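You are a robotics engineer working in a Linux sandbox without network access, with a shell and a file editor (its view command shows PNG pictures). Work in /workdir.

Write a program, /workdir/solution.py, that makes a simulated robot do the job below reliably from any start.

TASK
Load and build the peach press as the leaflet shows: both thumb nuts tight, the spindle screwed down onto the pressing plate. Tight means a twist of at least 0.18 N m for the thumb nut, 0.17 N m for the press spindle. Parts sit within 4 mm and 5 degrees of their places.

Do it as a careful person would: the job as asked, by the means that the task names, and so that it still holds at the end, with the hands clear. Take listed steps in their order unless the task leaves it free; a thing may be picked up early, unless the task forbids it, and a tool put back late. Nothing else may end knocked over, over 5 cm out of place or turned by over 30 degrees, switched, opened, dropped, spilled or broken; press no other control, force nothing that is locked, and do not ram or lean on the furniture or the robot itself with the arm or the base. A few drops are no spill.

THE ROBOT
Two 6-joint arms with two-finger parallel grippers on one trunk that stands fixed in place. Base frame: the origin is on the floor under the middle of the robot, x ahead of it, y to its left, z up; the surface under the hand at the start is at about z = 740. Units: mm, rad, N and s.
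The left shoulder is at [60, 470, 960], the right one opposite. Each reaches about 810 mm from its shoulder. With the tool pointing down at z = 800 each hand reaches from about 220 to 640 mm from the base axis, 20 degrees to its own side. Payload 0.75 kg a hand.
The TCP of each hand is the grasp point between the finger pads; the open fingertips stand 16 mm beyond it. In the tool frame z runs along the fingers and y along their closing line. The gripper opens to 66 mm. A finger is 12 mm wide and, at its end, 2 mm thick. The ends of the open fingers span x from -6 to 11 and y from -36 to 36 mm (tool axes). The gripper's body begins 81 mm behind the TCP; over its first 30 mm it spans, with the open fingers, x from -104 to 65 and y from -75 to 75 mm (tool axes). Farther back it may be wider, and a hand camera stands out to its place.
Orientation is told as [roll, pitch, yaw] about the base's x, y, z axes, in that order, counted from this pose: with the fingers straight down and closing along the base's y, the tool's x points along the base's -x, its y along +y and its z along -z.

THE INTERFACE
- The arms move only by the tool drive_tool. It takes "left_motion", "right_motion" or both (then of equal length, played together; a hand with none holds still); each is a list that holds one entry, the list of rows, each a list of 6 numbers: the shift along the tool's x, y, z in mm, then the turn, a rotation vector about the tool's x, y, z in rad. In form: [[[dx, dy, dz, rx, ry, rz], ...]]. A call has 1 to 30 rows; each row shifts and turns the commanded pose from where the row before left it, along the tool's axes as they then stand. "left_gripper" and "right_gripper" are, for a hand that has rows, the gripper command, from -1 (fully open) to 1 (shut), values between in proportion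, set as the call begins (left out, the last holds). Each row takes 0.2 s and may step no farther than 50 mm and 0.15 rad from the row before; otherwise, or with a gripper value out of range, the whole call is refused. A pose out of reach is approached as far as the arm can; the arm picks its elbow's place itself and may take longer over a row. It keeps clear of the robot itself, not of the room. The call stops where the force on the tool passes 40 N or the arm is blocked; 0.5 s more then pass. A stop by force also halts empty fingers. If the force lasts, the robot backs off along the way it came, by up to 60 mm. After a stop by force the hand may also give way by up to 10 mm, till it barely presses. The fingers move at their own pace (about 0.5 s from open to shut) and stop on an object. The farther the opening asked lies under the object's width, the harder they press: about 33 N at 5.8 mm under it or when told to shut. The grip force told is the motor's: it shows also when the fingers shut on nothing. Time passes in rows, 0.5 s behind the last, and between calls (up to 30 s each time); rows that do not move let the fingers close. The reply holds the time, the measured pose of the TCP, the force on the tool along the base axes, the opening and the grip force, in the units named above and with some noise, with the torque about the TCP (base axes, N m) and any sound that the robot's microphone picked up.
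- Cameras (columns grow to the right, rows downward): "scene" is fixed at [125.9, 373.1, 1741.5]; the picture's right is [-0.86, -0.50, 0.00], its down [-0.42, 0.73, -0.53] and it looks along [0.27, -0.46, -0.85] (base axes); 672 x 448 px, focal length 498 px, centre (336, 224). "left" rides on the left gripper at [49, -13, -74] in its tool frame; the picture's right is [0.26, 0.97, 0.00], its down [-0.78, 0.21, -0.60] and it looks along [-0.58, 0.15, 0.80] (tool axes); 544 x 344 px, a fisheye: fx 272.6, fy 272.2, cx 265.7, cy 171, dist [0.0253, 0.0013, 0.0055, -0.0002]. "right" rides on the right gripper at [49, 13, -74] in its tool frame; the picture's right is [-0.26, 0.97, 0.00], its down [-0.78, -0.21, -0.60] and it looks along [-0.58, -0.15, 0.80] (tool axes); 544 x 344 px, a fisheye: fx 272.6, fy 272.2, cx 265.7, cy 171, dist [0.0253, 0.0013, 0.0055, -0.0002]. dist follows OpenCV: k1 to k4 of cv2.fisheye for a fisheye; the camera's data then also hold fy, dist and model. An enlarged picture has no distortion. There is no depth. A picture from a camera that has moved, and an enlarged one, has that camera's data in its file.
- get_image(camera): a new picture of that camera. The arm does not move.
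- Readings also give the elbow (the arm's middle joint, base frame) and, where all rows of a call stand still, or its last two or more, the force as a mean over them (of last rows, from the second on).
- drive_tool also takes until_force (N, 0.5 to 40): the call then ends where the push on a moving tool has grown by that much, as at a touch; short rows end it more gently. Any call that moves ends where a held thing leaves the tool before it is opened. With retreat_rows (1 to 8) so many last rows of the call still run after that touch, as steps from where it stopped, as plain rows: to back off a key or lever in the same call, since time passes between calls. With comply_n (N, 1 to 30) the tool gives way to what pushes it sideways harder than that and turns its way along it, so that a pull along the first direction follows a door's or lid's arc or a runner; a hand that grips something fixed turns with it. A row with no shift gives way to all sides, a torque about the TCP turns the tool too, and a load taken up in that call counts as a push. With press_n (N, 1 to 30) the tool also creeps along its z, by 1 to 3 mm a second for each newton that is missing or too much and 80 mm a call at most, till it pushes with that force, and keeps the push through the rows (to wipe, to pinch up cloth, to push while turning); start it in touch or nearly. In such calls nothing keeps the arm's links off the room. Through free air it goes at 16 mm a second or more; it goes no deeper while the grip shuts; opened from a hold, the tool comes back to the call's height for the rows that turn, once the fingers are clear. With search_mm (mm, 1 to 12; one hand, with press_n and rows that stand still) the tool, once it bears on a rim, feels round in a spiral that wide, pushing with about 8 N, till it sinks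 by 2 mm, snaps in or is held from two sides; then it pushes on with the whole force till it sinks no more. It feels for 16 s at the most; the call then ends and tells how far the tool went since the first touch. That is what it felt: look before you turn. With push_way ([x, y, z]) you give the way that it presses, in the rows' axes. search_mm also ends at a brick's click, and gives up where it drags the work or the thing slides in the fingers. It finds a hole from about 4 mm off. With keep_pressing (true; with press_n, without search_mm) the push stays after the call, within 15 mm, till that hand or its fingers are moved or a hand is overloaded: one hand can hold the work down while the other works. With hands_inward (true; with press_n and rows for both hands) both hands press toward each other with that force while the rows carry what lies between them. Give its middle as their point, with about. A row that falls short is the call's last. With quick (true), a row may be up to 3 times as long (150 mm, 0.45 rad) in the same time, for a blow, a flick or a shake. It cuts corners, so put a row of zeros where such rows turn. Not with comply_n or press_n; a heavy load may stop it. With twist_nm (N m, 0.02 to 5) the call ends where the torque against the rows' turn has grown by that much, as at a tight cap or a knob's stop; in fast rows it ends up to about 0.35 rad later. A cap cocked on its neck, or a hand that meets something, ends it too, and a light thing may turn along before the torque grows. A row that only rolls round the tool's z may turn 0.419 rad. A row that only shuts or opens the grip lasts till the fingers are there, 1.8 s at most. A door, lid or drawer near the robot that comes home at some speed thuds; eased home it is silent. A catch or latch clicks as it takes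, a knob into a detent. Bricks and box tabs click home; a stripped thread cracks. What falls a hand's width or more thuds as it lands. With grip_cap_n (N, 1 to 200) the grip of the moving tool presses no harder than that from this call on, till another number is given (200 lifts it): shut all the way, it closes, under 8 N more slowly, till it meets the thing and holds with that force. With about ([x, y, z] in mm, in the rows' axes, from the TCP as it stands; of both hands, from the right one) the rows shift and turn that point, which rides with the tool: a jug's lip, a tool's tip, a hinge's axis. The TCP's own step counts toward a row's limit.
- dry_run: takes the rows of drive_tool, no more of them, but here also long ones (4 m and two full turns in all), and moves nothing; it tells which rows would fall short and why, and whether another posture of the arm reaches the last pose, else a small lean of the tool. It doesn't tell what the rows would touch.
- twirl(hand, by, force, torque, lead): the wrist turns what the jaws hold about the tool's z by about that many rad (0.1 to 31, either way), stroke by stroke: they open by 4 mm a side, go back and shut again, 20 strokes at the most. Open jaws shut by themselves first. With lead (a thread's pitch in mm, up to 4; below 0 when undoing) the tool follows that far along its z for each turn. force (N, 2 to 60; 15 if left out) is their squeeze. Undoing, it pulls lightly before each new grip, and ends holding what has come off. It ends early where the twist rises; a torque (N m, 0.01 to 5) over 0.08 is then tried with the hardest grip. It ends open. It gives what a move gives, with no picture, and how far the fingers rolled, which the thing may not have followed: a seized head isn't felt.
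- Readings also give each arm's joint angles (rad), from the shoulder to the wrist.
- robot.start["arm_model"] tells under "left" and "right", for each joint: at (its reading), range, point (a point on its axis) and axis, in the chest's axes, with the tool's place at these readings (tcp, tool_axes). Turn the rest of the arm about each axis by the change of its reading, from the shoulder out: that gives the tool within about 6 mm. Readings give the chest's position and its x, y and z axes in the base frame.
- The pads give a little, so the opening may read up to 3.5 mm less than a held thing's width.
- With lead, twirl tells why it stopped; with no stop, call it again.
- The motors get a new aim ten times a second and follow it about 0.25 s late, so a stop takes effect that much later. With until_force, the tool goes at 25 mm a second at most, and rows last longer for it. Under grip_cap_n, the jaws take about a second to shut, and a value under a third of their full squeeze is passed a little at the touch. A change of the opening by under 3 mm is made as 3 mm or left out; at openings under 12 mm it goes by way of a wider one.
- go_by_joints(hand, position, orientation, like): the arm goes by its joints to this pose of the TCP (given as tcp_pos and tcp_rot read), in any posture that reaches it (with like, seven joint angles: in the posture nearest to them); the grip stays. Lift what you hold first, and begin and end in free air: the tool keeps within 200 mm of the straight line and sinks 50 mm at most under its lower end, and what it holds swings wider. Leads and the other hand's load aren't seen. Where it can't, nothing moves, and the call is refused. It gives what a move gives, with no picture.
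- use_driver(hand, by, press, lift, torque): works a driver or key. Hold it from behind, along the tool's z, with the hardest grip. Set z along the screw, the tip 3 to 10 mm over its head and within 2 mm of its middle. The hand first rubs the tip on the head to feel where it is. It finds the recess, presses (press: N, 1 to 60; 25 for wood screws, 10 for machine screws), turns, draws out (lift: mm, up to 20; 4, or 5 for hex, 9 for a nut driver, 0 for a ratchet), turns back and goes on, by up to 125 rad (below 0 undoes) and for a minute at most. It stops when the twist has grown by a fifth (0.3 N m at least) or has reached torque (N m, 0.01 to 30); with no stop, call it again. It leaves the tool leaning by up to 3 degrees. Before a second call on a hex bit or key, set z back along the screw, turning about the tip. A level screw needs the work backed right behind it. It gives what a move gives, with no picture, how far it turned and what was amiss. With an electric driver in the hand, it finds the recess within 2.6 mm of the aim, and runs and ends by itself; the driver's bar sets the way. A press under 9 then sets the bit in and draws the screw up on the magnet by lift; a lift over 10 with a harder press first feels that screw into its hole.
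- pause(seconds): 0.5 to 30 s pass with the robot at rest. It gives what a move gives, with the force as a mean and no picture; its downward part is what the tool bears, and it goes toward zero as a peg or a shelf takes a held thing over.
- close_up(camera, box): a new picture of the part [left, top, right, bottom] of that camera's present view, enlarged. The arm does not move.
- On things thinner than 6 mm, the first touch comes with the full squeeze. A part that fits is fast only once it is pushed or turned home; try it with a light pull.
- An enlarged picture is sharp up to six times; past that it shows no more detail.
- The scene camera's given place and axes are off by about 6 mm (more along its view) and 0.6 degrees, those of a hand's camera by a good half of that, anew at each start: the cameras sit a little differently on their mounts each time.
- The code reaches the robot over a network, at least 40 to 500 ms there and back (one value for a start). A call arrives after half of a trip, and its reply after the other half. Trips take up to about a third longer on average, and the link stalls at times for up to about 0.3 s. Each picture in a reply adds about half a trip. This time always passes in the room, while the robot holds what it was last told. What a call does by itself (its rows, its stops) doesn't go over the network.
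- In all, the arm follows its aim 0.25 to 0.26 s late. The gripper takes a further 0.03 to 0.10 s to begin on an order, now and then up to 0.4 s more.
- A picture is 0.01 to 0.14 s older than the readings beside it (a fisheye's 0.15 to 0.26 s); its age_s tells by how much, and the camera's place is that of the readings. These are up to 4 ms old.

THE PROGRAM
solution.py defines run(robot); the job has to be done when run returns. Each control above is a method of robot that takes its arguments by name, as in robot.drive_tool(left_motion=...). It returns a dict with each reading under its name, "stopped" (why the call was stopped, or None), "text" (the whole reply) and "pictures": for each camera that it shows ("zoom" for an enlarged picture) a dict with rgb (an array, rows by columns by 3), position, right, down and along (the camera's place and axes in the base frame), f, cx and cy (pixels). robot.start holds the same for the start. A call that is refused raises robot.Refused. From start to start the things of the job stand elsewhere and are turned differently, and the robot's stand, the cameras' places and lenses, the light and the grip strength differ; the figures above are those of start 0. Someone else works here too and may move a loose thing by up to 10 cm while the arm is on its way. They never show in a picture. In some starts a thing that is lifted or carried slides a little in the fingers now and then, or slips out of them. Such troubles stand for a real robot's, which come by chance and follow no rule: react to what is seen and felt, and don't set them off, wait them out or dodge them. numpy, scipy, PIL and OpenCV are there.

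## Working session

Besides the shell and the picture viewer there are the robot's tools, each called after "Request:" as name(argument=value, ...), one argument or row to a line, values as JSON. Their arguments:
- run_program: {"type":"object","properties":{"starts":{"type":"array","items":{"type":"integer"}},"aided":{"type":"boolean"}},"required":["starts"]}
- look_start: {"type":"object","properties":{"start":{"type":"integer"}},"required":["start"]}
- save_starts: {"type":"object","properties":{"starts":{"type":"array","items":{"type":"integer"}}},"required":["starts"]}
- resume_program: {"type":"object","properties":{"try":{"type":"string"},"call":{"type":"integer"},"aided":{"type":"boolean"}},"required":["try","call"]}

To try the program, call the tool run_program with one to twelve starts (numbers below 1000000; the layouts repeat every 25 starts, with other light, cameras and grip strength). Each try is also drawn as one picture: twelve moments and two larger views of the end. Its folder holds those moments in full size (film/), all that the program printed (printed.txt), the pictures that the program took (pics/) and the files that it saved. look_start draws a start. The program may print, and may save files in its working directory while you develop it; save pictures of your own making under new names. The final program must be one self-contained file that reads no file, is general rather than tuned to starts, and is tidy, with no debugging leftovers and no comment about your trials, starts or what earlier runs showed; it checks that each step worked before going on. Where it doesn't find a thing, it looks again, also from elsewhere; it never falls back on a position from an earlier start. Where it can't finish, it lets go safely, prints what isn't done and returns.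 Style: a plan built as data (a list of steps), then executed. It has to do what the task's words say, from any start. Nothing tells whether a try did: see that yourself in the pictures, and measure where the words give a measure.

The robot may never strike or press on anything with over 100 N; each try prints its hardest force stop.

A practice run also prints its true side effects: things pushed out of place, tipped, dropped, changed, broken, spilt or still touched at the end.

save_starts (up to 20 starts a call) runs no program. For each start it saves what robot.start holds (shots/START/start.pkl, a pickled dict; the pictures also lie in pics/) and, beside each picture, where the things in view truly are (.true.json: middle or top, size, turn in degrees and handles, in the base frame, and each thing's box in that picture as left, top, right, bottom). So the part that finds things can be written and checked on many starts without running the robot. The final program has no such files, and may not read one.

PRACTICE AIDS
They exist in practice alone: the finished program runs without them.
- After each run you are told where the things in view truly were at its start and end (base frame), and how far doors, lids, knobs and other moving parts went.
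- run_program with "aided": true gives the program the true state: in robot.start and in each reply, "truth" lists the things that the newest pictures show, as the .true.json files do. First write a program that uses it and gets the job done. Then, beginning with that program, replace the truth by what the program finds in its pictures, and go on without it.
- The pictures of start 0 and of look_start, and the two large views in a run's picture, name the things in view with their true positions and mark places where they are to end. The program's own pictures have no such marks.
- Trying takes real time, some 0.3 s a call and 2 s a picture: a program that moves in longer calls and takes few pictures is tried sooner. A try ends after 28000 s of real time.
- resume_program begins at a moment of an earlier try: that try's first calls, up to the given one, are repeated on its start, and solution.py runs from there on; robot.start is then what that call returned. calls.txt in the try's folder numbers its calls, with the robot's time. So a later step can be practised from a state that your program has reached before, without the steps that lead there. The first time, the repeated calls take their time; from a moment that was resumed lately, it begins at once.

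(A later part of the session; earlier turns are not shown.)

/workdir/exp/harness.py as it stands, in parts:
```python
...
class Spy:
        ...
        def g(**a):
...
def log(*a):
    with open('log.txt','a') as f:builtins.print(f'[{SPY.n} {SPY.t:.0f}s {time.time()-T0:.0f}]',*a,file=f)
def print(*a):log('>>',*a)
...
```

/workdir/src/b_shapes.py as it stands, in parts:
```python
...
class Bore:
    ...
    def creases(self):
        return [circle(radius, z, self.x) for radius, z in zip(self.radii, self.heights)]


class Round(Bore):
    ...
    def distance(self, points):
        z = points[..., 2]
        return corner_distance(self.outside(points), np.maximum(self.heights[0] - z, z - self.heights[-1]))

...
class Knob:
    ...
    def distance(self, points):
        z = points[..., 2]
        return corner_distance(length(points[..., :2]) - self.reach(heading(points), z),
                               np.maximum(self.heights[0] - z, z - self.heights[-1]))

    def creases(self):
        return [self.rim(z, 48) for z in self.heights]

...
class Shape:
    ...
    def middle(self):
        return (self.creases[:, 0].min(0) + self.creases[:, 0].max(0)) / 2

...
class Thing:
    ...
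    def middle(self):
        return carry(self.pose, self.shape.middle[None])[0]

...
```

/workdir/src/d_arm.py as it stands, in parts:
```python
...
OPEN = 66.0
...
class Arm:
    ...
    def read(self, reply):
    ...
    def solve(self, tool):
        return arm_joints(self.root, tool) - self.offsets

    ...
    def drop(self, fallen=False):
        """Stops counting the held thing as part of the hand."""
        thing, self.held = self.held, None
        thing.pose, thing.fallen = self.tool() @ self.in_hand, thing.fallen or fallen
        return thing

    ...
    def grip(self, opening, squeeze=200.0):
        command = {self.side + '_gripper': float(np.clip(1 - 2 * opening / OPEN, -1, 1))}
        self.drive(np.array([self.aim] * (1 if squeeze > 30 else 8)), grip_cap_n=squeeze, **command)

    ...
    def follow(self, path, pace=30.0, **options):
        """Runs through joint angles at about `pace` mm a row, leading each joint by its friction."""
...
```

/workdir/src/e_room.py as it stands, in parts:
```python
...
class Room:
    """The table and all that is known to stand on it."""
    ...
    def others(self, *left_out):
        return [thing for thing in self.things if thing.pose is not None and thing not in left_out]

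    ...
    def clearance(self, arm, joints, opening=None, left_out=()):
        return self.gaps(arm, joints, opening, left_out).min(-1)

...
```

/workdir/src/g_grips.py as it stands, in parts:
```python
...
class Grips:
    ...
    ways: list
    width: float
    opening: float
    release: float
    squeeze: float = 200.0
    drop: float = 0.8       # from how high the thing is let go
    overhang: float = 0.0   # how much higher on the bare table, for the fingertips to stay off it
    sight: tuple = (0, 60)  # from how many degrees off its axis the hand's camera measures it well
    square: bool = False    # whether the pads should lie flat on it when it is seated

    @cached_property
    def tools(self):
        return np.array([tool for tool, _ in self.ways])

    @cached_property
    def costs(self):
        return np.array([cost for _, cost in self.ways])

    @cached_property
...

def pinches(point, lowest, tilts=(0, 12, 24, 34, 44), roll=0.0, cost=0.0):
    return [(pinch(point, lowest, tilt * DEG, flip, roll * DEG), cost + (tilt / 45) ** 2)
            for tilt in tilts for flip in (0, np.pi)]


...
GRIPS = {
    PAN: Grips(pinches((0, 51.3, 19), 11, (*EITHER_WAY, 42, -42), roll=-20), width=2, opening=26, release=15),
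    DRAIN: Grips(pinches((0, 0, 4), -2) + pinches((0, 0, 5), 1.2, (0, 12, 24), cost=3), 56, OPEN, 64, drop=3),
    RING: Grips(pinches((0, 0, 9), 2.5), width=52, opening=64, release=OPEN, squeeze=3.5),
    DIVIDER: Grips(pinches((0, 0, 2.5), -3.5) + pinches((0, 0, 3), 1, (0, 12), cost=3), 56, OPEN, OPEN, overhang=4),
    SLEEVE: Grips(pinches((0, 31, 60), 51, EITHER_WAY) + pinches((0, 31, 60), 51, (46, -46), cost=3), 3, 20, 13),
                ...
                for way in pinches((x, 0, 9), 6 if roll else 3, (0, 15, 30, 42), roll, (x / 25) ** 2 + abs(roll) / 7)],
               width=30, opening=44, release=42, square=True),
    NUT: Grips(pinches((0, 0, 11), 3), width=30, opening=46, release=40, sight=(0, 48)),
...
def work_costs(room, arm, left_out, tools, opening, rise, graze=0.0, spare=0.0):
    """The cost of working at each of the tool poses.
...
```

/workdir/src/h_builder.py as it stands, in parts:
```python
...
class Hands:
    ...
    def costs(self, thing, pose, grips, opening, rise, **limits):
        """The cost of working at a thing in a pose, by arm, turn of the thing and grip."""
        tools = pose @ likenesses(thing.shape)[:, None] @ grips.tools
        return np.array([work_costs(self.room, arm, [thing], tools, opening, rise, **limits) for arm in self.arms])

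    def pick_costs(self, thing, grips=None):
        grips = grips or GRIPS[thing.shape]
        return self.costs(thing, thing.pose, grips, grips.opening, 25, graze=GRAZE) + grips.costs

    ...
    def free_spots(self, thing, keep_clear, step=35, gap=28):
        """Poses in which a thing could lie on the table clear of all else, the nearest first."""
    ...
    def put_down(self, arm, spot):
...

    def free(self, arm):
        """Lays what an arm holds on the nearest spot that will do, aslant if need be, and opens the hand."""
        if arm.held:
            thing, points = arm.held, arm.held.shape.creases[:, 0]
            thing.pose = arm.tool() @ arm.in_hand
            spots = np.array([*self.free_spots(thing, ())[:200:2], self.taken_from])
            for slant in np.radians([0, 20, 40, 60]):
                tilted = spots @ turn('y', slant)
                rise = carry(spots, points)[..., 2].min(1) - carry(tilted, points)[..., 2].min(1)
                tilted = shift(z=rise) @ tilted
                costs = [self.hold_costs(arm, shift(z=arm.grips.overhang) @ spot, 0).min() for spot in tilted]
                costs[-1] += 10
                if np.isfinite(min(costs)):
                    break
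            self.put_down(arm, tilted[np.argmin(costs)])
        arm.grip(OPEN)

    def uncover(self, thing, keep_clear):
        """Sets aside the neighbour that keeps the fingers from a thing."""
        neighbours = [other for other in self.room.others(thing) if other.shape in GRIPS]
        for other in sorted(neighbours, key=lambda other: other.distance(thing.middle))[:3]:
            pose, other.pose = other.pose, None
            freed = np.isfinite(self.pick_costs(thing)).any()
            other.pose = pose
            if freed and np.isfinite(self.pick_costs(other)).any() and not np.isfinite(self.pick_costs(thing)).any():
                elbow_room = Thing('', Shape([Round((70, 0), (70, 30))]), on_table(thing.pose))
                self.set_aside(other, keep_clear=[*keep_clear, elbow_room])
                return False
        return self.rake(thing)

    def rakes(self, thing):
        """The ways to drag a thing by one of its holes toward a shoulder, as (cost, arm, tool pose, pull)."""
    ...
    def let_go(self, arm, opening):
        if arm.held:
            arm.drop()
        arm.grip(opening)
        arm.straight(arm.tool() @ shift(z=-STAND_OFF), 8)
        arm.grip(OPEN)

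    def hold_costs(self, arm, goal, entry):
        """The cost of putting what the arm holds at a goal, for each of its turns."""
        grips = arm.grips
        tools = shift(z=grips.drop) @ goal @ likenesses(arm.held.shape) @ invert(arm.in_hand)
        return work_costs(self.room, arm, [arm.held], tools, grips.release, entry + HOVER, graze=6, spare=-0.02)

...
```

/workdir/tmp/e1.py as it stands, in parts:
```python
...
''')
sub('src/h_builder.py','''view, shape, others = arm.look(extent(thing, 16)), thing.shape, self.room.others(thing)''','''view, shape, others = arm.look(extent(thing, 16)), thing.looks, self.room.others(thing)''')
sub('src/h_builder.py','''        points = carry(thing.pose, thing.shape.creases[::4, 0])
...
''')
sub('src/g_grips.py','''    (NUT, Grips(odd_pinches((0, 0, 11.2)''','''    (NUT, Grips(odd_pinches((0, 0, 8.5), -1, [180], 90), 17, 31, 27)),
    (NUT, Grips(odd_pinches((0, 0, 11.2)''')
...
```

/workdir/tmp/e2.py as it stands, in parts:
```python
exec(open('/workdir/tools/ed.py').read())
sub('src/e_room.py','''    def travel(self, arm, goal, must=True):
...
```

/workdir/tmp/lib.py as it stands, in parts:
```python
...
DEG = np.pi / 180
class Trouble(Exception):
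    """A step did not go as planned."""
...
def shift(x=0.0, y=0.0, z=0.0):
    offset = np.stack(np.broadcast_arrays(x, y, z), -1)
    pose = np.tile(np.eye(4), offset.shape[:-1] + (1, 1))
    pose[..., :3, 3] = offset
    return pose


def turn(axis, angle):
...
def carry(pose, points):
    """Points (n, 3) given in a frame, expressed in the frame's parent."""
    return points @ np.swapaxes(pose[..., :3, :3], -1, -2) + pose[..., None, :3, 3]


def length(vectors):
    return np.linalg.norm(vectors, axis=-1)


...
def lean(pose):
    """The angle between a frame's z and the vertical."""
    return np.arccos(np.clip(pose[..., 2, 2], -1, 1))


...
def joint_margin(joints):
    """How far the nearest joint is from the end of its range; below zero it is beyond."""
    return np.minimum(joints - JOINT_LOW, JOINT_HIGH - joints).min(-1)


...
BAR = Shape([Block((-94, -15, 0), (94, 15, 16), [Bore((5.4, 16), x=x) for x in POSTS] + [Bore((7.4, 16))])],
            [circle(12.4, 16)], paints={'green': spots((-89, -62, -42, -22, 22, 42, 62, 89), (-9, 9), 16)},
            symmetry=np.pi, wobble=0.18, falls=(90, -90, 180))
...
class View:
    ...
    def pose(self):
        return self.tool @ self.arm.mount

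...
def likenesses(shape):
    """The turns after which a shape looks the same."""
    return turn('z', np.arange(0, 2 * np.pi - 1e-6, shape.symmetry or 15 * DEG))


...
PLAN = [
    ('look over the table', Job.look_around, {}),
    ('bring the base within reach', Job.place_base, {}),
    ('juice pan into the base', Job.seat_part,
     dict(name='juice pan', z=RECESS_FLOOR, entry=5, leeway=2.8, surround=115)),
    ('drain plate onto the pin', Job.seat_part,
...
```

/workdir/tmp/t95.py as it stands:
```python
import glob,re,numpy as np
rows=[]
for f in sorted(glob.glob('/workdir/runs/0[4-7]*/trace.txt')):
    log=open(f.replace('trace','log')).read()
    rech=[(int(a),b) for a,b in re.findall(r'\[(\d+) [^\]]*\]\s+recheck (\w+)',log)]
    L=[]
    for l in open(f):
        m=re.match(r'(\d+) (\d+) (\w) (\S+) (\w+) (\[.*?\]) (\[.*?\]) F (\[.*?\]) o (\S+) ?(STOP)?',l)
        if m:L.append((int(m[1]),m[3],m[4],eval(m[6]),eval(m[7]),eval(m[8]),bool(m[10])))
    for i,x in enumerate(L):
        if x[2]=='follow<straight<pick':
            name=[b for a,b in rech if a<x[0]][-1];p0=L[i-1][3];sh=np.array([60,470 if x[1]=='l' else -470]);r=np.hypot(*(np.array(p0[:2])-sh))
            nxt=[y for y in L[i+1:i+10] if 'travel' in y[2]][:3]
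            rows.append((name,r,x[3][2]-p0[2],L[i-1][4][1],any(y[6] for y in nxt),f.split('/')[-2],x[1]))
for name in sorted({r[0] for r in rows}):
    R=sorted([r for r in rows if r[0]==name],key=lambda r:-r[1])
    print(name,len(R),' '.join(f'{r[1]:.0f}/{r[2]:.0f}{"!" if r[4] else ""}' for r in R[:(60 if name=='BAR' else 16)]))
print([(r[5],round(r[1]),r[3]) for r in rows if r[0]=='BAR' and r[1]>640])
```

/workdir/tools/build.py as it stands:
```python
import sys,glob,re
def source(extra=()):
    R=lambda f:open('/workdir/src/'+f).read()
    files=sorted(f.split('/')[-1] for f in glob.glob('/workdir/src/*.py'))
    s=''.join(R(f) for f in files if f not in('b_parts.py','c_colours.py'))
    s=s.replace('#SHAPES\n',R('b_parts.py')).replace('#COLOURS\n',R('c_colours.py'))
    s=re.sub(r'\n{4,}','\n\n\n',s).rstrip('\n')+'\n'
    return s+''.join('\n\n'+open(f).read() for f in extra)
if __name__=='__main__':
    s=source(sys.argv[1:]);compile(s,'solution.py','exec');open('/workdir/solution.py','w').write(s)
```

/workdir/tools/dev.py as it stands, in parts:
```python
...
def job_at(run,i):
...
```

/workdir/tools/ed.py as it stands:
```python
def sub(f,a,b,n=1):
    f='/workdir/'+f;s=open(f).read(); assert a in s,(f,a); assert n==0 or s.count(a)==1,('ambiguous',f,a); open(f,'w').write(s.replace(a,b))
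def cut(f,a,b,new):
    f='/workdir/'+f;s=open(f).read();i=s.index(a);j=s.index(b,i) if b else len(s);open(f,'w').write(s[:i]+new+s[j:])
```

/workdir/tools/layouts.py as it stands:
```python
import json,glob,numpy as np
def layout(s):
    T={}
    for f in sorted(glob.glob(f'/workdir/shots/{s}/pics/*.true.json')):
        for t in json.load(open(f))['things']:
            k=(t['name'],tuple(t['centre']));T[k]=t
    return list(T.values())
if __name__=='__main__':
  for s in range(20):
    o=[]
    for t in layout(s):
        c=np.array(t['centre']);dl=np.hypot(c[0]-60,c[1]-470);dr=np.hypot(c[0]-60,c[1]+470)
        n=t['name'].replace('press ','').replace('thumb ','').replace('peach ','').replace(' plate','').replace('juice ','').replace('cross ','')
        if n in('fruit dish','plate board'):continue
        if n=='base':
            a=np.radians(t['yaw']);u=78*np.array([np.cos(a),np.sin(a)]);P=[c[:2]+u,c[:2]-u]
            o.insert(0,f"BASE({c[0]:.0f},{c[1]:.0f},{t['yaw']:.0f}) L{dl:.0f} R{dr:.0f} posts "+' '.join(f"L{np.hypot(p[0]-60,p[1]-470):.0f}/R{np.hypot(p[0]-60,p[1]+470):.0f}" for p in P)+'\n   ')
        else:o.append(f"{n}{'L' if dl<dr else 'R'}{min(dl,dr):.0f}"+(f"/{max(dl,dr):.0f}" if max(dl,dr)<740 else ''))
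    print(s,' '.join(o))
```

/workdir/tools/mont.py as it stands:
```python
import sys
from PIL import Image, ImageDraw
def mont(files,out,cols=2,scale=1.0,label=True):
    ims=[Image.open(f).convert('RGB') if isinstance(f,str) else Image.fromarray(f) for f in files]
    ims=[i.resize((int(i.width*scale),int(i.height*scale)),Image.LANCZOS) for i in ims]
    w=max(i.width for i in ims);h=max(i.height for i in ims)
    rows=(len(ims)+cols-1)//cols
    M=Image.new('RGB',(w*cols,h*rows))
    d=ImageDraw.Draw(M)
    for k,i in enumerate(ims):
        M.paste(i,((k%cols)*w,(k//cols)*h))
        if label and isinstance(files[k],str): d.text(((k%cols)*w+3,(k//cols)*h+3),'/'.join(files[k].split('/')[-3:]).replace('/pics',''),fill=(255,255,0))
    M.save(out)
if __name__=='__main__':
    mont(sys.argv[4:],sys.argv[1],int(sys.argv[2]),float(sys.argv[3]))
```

```bash
cd /workdir && cat >> tmp/t95.py <<'EOF'
print([(r[5],round(r[1]),r[2],r[4]) for r in rows if r[0]=='BAR' and 590<r[1]<641])
EOF
python tmp/t95.py | tail -1; cat > tmp/e3.py <<'EOF'
exec(open('/workdir/tools/ed.py').read())
sub('src/g_grips.py','''    square: bool = False    # whether the pads should lie flat on it when it is seated
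''','''    square: bool = False    # whether the pads should lie flat on it when it is seated
    reach: float = np.inf   # up to how far from the shoulder an arm can lift it
''')
sub('src/g_grips.py','''release=42, square=True),''','''release=42, square=True, reach=630),''')
sub('src/g_grips.py','''

def pinches(point''','''
    def load_costs(self, arm, tools):
        to_spare = self.reach - length(tools[..., :2, 3] - arm.shoulder[:2])
        return np.where(to_spare > 0, np.maximum(1 - to_spare / 40, 0), np.inf)


def pinches(point''')
sub('src/h_builder.py','''        return np.array([work_costs(self.room, arm, [thing], tools, opening, rise, **limits) for arm in self.arms])
''','''        return np.array([work_costs(self.room, arm, [thing], tools, opening, rise, **limits)
                         + grips.load_costs(arm, tools) for arm in self.arms])
''')
EOF
python tmp/e3.py; cat > tmp/t96.py <<'EOF'
import os;os.environ['OMP_NUM_THREADS']='1'
exec(open('/workdir/tools/dev.py').read())
RUNS={}
for f in sorted(glob.glob('/workdir/runs/0[5-7]*/state10.pkl')):
    if f.split('/')[-2]>'057':RUNS[int(f.split('start')[1].split('/')[0])%25]=(f.split('/')[-2],10)
for f in sorted(glob.glob('/workdir/runs/0[4-7]*/state2.pkl'))[::-1]:RUNS.setdefault(int(f.split('start')[1].split('/')[0])%25,(f.split('/')[-2],2))
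for L,(run,i) in sorted(RUNS.items()):
    job=job_at(run,i);bar=job.named['cross bar'];g=GRIPS[BAR];out=[]
    g.reach=np.inf;old=job.hands.pick_costs(bar).min((1,2));g.reach=630
    for k in range(4):
        c=job.hands.pick_costs(bar).min((1,2));out.append(c)
        if np.isfinite(c).any():break
        cost,arm,tool,pull=min(job.hands.rakes(bar),key=lambda w:w[0],default=[np.inf]*4)
        if not np.isfinite(cost):out.append('NO RAKE');break
        out.append(f'rake {arm.side} {cost:.1f} {pull[:2,3].round()}');bar.pose=pull@bar.pose
    if len(out)>1 or abs(min(old)-min(c))>.5:print(L,run,i,bar.middle.round(),round(lean(bar.pose)/DEG),old,*out)
print(sorted(RUNS))
EOF
python tmp/t96.py
```

```text
[('045_start2', 636, -19.799999999999955, False), ('046_start3', 622, -24.199999999999932, False), ('046_start3', 636, 11.5, False), ('049_start19', 639, 15.0, True), ('051_start19', 638, 13.699999999999932, False), ('051_start19', 605, 15.800000000000068, False), ('052_start34', 593, 11.0, False), ('054_start28', 638, 14.399999999999977, False), ('056_start60', 601, 18.399999999999977, False), ('056_start69', 639, 16.200000000000045, False), ('060_start58', 599, 15.200000000000045, True), ('060_start78', 637, 9.0, False), ('060_start86', 602, 15.199999999999932, False), ('061_start77', 595, 15.100000000000023, False), ('063_start110', 599, 14.800000000000068, False), ('071_start128', 618, 12.0, False), ('071_start135', 601, 14.199999999999932, False)]
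2 061_start77 10 [510.  42. 748.] 0 [ inf 2.33] [inf inf] rake left 2.5 [-60.  45.] [2.96 8.91]
3 071_start128 10 [ 587. -101.  748.] 0 [ inf 3.32] [ inf 5.08]
7 071_start132 10 [ 664. -331.  748.] 0 [ inf 4.09] [inf inf] rake right 4.0 [-32. -31.] [inf 3.8]
10 071_start135 10 [512.  29. 748.] 0 [inf inf] [inf inf] rake left 3.5 [-29.  69.] [inf inf] rake left 2.3 [-56.  50.] [2.32  inf]
19 057_start69 10 [ 604. -169.  748.] 0 [inf inf] [inf inf] rake right 4.4 [-22. -39.] [inf inf] rake right 11.4 [-36. -26.] [inf 4.9]
[0, 1, 2, 3, 4, 5, 6, 7, 8, 9, 10, 11, 12, 13, 14, 15, 16, 17, 18, 19, 22]
```

```bash
cd /workdir && cat > tmp/t97.py <<'EOF'
import os;os.environ['OMP_NUM_THREADS']='1'
exec(open('/workdir/tools/dev.py').read())
def minr(job,bar):
    g=GRIPS[BAR];k=g.reach;g.reach=np.inf;c=job.hands.pick_costs(bar);g.reach=k
    tools=bar.pose@likenesses(BAR)[:,None]@g.tools
    r=np.array([length(tools[...,:2,3]-a.shoulder[:2]) for a in job.arms])
    return np.where(np.isfinite(c),r,np.inf).min((1,2)).round(),r.ravel()[c.argmin()].round()
for run,i in (('057_start69',10),('051_start19',10),('071_start132',10),('071_start135',10),('071_start128',10),('061_start77',10),('060_start78',10)):
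  for reach in (630,645):
    GRIPS[BAR].reach=reach
    job=job_at(run,i);bar=job.named['cross bar'];out=[bar.middle.round()]
    for k in range(4):
        c=job.hands.pick_costs(bar).min((1,2));out.append(minr(job,bar))
        if np.isfinite(c).any():break
        cost,arm,tool,pull=min(job.hands.rakes(bar),key=lambda w:w[0],default=[np.inf]*4)
        if not np.isfinite(cost):out.append('NO RAKE');break
        bar.pose=pull@bar.pose;pts=carry(bar.pose,BAR.creases[::4,0]);near=min(job.room.others(bar),key=lambda o:o.distance(pts).min())
        out.append(f'rake {arm.side} {cost:.1f} {length(pull[:2,3]):.0f} {near.name} {near.distance(pts).min():.0f}')
    print(run,reach,*out)
EOF
python tmp/t97.py; cat tools/plan_all.py | head -30
```

```text
057_start69 630 [ 663. -104.  748.] (array([inf, inf]), np.float64(832.0)) rake right 4.4 45 first thumb nut 3 (array([inf, inf]), np.float64(844.0)) rake right 11.4 45 first thumb nut -0 (array([ inf, 619.]), np.float64(619.0))
057_start69 645 [ 663. -104.  748.] (array([inf, inf]), np.float64(832.0)) rake right 4.4 45 first thumb nut 3 (array([inf, inf]), np.float64(844.0)) rake right 11.4 45 first thumb nut -0 (array([ inf, 619.]), np.float64(619.0))
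051_start19 630 [363. 112. 862.] (array([408., 622.]), np.float64(470.0))
051_start19 645 [363. 112. 862.] (array([408., 622.]), np.float64(470.0))
071_start132 630 [ 696. -300.  748.] (array([ inf, 635.]), np.float64(653.0)) rake right 4.0 45 spindle rest 3 (array([ inf, 603.]), np.float64(617.0))
071_start132 645 [ 696. -300.  748.] (array([ inf, 635.]), np.float64(653.0))
071_start135 630 [596. -90. 748.] (array([inf, inf]), np.float64(776.0)) rake left 3.5 75 leaflet 58 (array([648.,  inf]), np.float64(699.0)) rake left 2.3 75 plate board 26 (array([575.,  inf]), np.float64(627.0))
071_start135 645 [596. -90. 748.] (array([inf, inf]), np.float64(776.0)) rake left 3.5 75 leaflet 58 (array([648.,  inf]), np.float64(699.0)) rake left 2.3 75 plate board 26 (array([575.,  inf]), np.float64(627.0))
071_start128 630 [ 587. -101.  748.] (array([ inf, 613.]), np.float64(638.0))
071_start128 645 [ 587. -101.  748.] (array([ inf, 613.]), np.float64(638.0))
061_start77 630 [570.  -3. 748.] (array([ inf, 638.]), np.float64(685.0)) rake left 2.5 75 press base 23 (array([597., 628.]), np.float64(677.0))
061_start77 645 [570.  -3. 748.] (array([ inf, 638.]), np.float64(685.0))
060_start78 630 [ 587. -103.  748.] (array([ inf, 612.]), np.float64(638.0))
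060_start78 645 [ 587. -103.  748.] (array([ inf, 612.]), np.float64(638.0))
# offline feasibility of the plan on the true layouts
exec(open('/workdir/tools/dev.py').read())
from layouts import layout
import builtins,lib
def make(s):
    st=pickle.load(open(f'/workdir/shots/{s}/start.pkl','rb'));job=Job(types.SimpleNamespace(start=st));T=layout(s);used=[]
    for th in list(job.room.things):
        c=[t for t in T if NAMES.get(t['name']) is th.shape and t not in used]
        if not c: job.room.things.remove(th);continue
        t=c[0];used.append(t);m=np.array(t['centre']);R=turn('z',t['yaw']*DEG)
        if th.shape is LEAFLET: job.room.things.remove(th);continue
        if th.shape is SPINDLE:R=R@turn('y',t['tilt']*DEG)
        th.pose=shift(*m)@R@shift(*-th.shape.middle)
        if th.shape in(BASE,DISH,BOARD,REST):th.pose[2,3]=TABLE
    xs=[carry(t.pose,t.shape.creases[:,0])[:,0].min() for t in job.room.things];job.room.front=max(165,min(xs)-45);job.room.right=-660;job.room.floor=TABLE
    return job
if __name__=='__main__':
  for s in map(int,sys.argv[1:]):
    t0=time.time();job=make(s);h=Hauler(job.hands,job.base);out=[f'{s}: base {job.base.pose[:2,3].round()} awk {h.awkwardness(job.base.pose):.1f}']
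    for _ in range(4):
        p=h.next_pull()
        if p is None:break
        post,target,things,arm,wrist=p
        job.base.pose=pulled(job.base.pose,post,target[None],TRAILS[1])[0,-1]
        for t in things:job.room.things.remove(t)
        out.append(f'pull {arm.side[0]} ->{job.base.pose[:2,3].round()} {[t.name for t in things]} awk {h.awkwardness(job.base.pose):.1f}')
    for title,action,d in PLAN[2:-1]:
        th=job.named[d['name']];seat=Seat(th,d['z'],d.get('x',0),[job.named[o] for o in d.get('guides',())],d.get('entry',0));g=GRIPS[th.shape]
        goal=job.press.mouth(seat);here=th in job.room.things
        if not here:job.room.things.append(th)
```

```bash
cd /workdir && cat > tmp/e4.py <<'EOF'
exec(open('/workdir/tools/ed.py').read())
sub('src/g_grips.py','reach=630','reach=640')
cut('src/h_builder.py','    def free(self, arm):','    def uncover(','''    def nearest_spot(self, arm):
        """The nearest spot on which an arm can lay what it holds, aslant if need be."""
        thing, points = arm.held, arm.held.shape.creases[:, 0]
        thing.pose = arm.tool() @ arm.in_hand
        spots = np.array([*self.free_spots(thing, ())[:200:2], self.taken_from])
        for slant in np.radians([0, 20, 40, 60]):
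            tilted = spots @ turn('y', slant)
            tilted = shift(z=carry(spots, points)[..., 2].min(1) - carry(tilted, points)[..., 2].min(1)) @ tilted
            costs = [self.hold_costs(arm, shift(z=arm.grips.overhang) @ spot, 0).min() for spot in tilted]
            costs[-1] += 10
            if np.isfinite(min(costs)):
                break
        return tilted[np.argmin(costs)]

    def let_down(self, arm):
        """Lowers what an arm holds straight down onto whatever lies below, and lets go."""
        path = arm.solve(shift(z=-np.arange(2, 400, 2)) @ arm.tool())
        clear = np.minimum.accumulate((self.room.clearance(arm, path) > 0) & (joint_margin(path) > -0.1))
        if clear[0]:
            arm.follow(path[clear], 8)
        arm.drop(fallen=True)
        self.let_go(arm, arm.grips.release)

    def free(self, arm):
        """Lays down what an arm holds, right below if it can't be taken elsewhere, and opens the hand."""
        try:
            if arm.held:
                self.put_down(arm, self.nearest_spot(arm))
        except Trouble:
            if not arm.held:
                raise
            self.let_down(arm)
        arm.grip(OPEN)

''')
EOF
python tmp/e4.py; cat > exp/x11.py <<'EOF'
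_travel=Room.travel;N=[0]
def travel(self,arm,goal,must=True):
    if arm.held and arm.held.shape is BAR:
        N[0]+=1
        if N[0] in(2,3):raise Trouble('forced: no clear way')
    return _travel(self,arm,goal,must)
Room.travel=travel
title,action,details=PLAN[10];action(job,**details);log('== end2')
EOF
grep -n "class Trouble" -A14 src/*.py; tools/go.sh 071_start135 10 10 exp/x11.py False
```

```text
src/a_geometry.py:19:class Trouble(Exception):
src/a_geometry.py-20-    """A step did not go as planned."""
src/a_geometry.py-21-
src/a_geometry.py-22-
src/a_geometry.py-23-class OutOfReach(Trouble):
src/a_geometry.py-24-    """The press stands where the arms can't work on it."""
src/a_geometry.py-25-
src/a_geometry.py-26-
src/a_geometry.py-27-class Stuck(Trouble):
src/a_geometry.py-28-    """A part on its thread does not go where it should."""
src/a_geometry.py-29-
src/a_geometry.py-30-
src/a_geometry.py-31-class Slipped(Trouble):
src/a_geometry.py-32-    """The held thing is gone from the fingers."""
src/a_geometry.py-33-
resume call 503
```

Request:
resume_program(
  try="071_start135",
  call=503,
)

```text
start 135: the program ran to its end; ended at 1012 s after 177 calls; force stops 0; side effects: none; picture: runs/077_start135/film.png
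truly, at the start (base frame, mm): press base middle [329.0, -138.0, 811.0], turned -143.0 degrees; juice pan middle [280.0, 102.0, 753.0], turned 177.0 degrees; drain plate middle [502.0, 264.0, 764.0], turned -106.0 degrees; press sleeve middle [278.0, 243.0, 773.0], turned -175.0 degrees; peach ring middle [296.0, -369.0, 752.0], turned -88.0 degrees; divider plate middle [525.0, 346.0, 762.0], turned -106.0 degrees; peach ring middle [298.0, -445.0, 752.0], turned -88.0 degrees; pressing plate middle [478.0, 182.0, 779.0], turned -106.0 degrees; cross bar middle [606.0, -96.0, 748.0], turned 119.0 degrees; thumb nut middle [506.0, -306.0, 748.0], turned 48.0 degrees; thumb nut middle [414.0, -308.0, 748.0], turned 8.0 degrees; press spindle middle [605.0, -366.0, 758.0], turned 52.0 degrees; fruit dish middle [297.0, -407.0, 744.0], turned -88.0 degrees; plate board middle [502.0, 264.0, 750.0], turned -106.0 degrees
truly, at the end (base frame, mm): press base middle [329.0, -138.0, 811.0], turned -143.0 degrees; juice pan middle [330.0, -138.0, 765.0], turned -100.0 degrees; press sleeve middle [328.0, -137.0, 789.0], turned 26.0 degrees; pressing plate middle [328.0, -139.0, 820.0], turned -176.0 degrees; cross bar middle [328.0, -139.0, 863.0], turned -142.0 degrees; thumb nut middle [506.0, -306.0, 748.0], turned 48.0 degrees; thumb nut middle [414.0, -308.0, 748.0], turned 8.0 degrees; press spindle middle [605.0, -366.0, 758.0], turned 52.0 degrees; fruit dish middle [297.0, -407.0, 744.0], turned -88.0 degrees; spindle rest middle [600.0, -315.0, 760.0], turned -79.0 degrees; plate board middle [502.0, 264.0, 750.0], turned -106.0 degrees
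```

```bash
cd /workdir; R=$(ls -d runs/07*_start135 | tail -1); echo $R; grep "STOP\|straight<pick\|let_down\|grip<" $R/trace.txt | cut -c1-140; grep -v "find_caught\|examine" $R/log.txt | cut -c1-130 | head -50
```

```text
runs/077_start135
508 755 l grip<rake<uncover 1 [559.3, 10.7, 819.2] [0.64, 0.95, 1.05, 0.71, 0.55, -0.91] F [-10, 6, 2] o 0.0 
519 773 l grip<rake<uncover 1 [546.5, 53.5, 809.8] [0.6, 0.84, 1.3, 0.9, 0.45, -1.15] F [10, -6, -6] o 66.0 
530 796 l grip<rake<uncover 1 [531.6, 42.1, 828.8] [0.72, 0.89, 1.0, 0.08, 0.84, 0.05] F [1, -1, 2] o 0.0 
540 814 l grip<rake<uncover 1 [488.2, 85.1, 808.4] [0.72, 0.71, 1.41, 0.08, 0.61, 0.05] F [9, -7, -4] o 66.0 
547 827 l grip<approach<pick 1 [514.7, 45.7, 817.2] [0.71, 0.9, 0.99, 0.14, 0.93, -0.17] F [2, -2, 4] o 66.0 
550 830 l grip<grasp<pick 1 [513.9, 46.2, 815.7] [0.72, 0.9, 0.99, 0.14, 0.93, -0.17] F [-4, 4, 1] o 43.9 
565 847 l grip<grasp<pick 1 [520.8, 36.1, 767.6] [0.72, 1.03, 0.91, 0.13, 0.87, -0.16] F [0, 1, 1] o 29.4 
566 849 l follow<straight<pick 7 [517.2, 39.4, 776.0] [0.72, 1.02, 0.9, 0.13, 0.93, -0.16] F [-1, 1, -7] o 29.4 
578 864 l grip<let_go<put_down 1 [313.2, 31.7, 762.9] [1.12, 0.71, 1.55, -0.26, 0.73, 1.34] F [0, -3, -3] o 41.6 
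580 867 l grip<let_go<put_down 1 [299.1, 29.6, 813.4] [1.14, 0.59, 1.57, -0.24, 0.82, 1.32] F [4, -7, -5] o 66.0 
587 882 r grip<approach<pick 1 [327.6, 46.1, 807.7] [1.19, 0.91, 1.0, -0.3, 1.13, 1.34] F [1, 0, 2] o 66.0 
591 886 r grip<grasp<pick 1 [327.4, 45.4, 804.7] [1.19, 0.91, 1.01, -0.3, 1.12, 1.34] F [1, 5, 2] o 43.9 
599 896 r grip<grasp<pick 1 [339.6, 46.4, 762.7] [1.16, 0.99, 0.99, -0.31, 1.04, 1.34] F [-5, -10, 0] o 29.4 
600 898 r follow<straight<pick 6 [338.7, 45.0, 779.0] [1.16, 0.96, 0.99, -0.3, 1.08, 1.32] F [3, 10, -8] o 29.4 
603 901 l grip<free<careful 1 [389.7, 464.2, 1091.2] [-0.04, -0.14, 1.63, 0.09, 1.58, 0.03] F [3, 0, 0] o 66.0 
604 903 r follow<let_down<free 6 [340.5, 44.6, 762.7] [1.16, 1.0, 0.97, -0.32, 1.07, 1.34] F [-4, -10, 2] o 29.4 
605 904 r grip<let_go<let_down 1 [340.2, 45.9, 762.6] [1.16, 1.0, 0.97, -0.31, 1.06, 1.34] F [-3, -9, 2] o 41.6 
607 908 r grip<let_go<let_down 1 [327.0, 44.9, 808.2] [1.18, 0.9, 1.01, -0.3, 1.13, 1.34] F [0, 1, -4] o 66.0 
608 909 r grip<free<careful 1 [327.0, 45.1, 808.7] [1.18, 0.9, 1.01, -0.3, 1.13, 1.34] F [1, 2, -4] o 66.0 
620 937 r grip<approach<pick 1 [329.9, 45.1, 809.7] [1.18, 0.9, 1.01, -0.31, 1.12, 1.35] F [1, 2, 3] o 66.0 
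624 941 r grip<grasp<pick 1 [330.3, 44.2, 807.0] [1.18, 0.9, 1.02, -0.31, 1.12, 1.35] F [1, 3, 3] o 43.9 
640 959 r grip<grasp<pick 1 [340.3, 43.3, 762.1] [1.16, 0.99, 1.01, -0.32, 1.04, 1.35] F [-1, -5, 0] o 29.4 
641 961 r follow<straight<pick 6 [339.1, 39.3, 774.4] [1.16, 0.96, 1.0, -0.31, 1.08, 1.33] F [0, -1, -8] o 29.4 
676 1007 r grip<let_go<set_in 1 [323.3, -128.4, 880.0] [0.96, 0.23, 1.94, -0.14, 0.69, 0.34] F [0, 3, 1] o 41.6 
678 1011 r grip<let_go<set_in 1 [314.4, -134.6, 931.8] [0.97, 0.11, 1.91, -0.13, 0.83, 0.33] F [1, 1, -5] o 66.0 
[503 0s 0] == end
[507 753s 7]   recheck BAR e0.85 p1.00 s1.00 moved [-0.9  0.3 -0.3] [-0.1  0.1  0. ] 
[508 755s 8]   grip left 0.0 25.5 tilt 41 q [-0.64, 0.95, 1.05, -0.71, 0.54, 0.91]
[529 794s 48]   recheck BAR e0.89 p1.00 s0.98 moved [ 0.4  0.5 -0.4] [-0.4 -0.1 -0.1] 
[530 796s 50]   grip left 0.0 24.9 tilt 21 q [-0.72, 0.89, 1.0, -0.08, 0.84, -0.05]
[549 829s 84]   recheck BAR e0.86 p1.00 s1.00 moved [-0.4  0.2  0. ] [ 0.3 -0.5 -0.1] 
[565 847s 98]   grip left 29.4 33.2 tilt 16 q [-0.72, 1.03, 0.91, -0.13, 0.87, 0.16]
[571 855s 109]   measure_load BAR e0.83 p1.00 s0.80 moved [-0.2  0.7  0.4] [ 0.8  1.  -0.1] 
[571 855s 109]   measure_load BAR e0.82 p1.00 s0.81 moved [-0.2  0.7  0.4] [ 0.9  1.  -0.1] 
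[582 869s 123]   recheck BAR e0.86 p0.99 s1.00 moved [0.6 0.  0.5] [ 0.1 -0.4 -0. ] 
[590 884s 136]   recheck BAR e0.87 p1.00 s0.88 moved [-0.6  0.4 -1. ] [-0.3 -0.  -0. ] 
[599 896s 144]   grip right 29.4 32.8 tilt 15 q [1.16, 0.99, 0.99, -0.31, 1.04, 1.34]
[602 900s 149] >> cross bar: forced: no clear way
[608 909s 157] >> cross bar: looking for it again
[623 939s 184]   recheck BAR e0.89 p1.00 s0.87 moved [-0.8 -0.1 -1.4] [-0.6 -0.1 -0.1] 
[640 959s 197]   grip right 29.4 33.0 tilt 15 q [1.16, 0.98, 1.01, -0.32, 1.04, 1.35]
[646 967s 208]   measure_load BAR e0.81 p1.00 s0.55 moved [-1.3  1.5 -1.1] [-0.4  0.5  0.4] 
[646 967s 208]   measure_load BAR e0.81 p1.00 s0.55 moved [-1.4  1.5 -1.1] [-0.4  0.5  0.4] 
[648 969s 211]   measure PRESS e0.86 p0.53 s0.25 moved [ 0.8 -0.8  0.4] [ 0.  -0.  -0.1] 
[651 975s 219]   onto_pegs BARE_STUD e0.71 p1.00 s1.00 moved [ 0.3 -0.5 -0.9] [0.  0.2 0. ] 
[654 981s 227]   onto_pegs BARE_STUD e0.70 p1.00 s1.00 moved [ 0.3  0.2 -0.3] [0.1 0.2 0. ] 
[675 1005s 284]   measure_load BAR e0.84 p1.00 s0.50 moved [ 0. -0.  0.] [-0.3 -0.1 -0. ] 
[675 1005s 284]   measure_load BAR e0.84 p1.00 s0.50 moved [ 0.  -0.1  0. ] [-0.5 -0.1  0. ] 
[680 1012s 294]   measure PRESS e0.78 p0.66 s0.42 moved [-0.1 -0.2 -0.2] [-0.1  0.   0. ] 
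[680 1012s 295]   is_seated BAR e0.89 p1.00 s0.79 moved [ 0.5  0.2 -0.7] [ 0.3 -0.1 -0. ] 
[680 1012s 295] == end2
```

```bash
cd /workdir && python tools/build.py && python -c "import solution" && (python -m pyflakes solution.py || true); awk 'length>120' solution.py | wc -l; wc -l solution.py; grep -n -i "open(\|pickle\|truth\|/workdir\|debug\|start [0-9]\|trial\|run 0" solution.py; sed -n 1,20p solution.py; diff -r tmp/src_071 src | grep -c '^[<>]'; cp -r src tmp/src_078; cp solution.py tmp/solution_078.py
```

```text
0
2616 solution.py
"""Builds the peach press with two arms, guided by the hand cameras.

Units are mm, rad and N. A pose is a 4x4 matrix; most functions also take stacks of them.
"""
from contextlib import contextmanager, suppress
from dataclasses import dataclass, field, replace
from functools import cached_property
from itertools import product

import cv2
import numpy as np
from scipy.optimize import least_squares
from scipy.spatial.transform import Rotation

TABLE = 740.0
DEG = np.pi / 180


class Trouble(Exception):
    """A step did not go as planned."""
71
python3.13: No module named pyflakes
```

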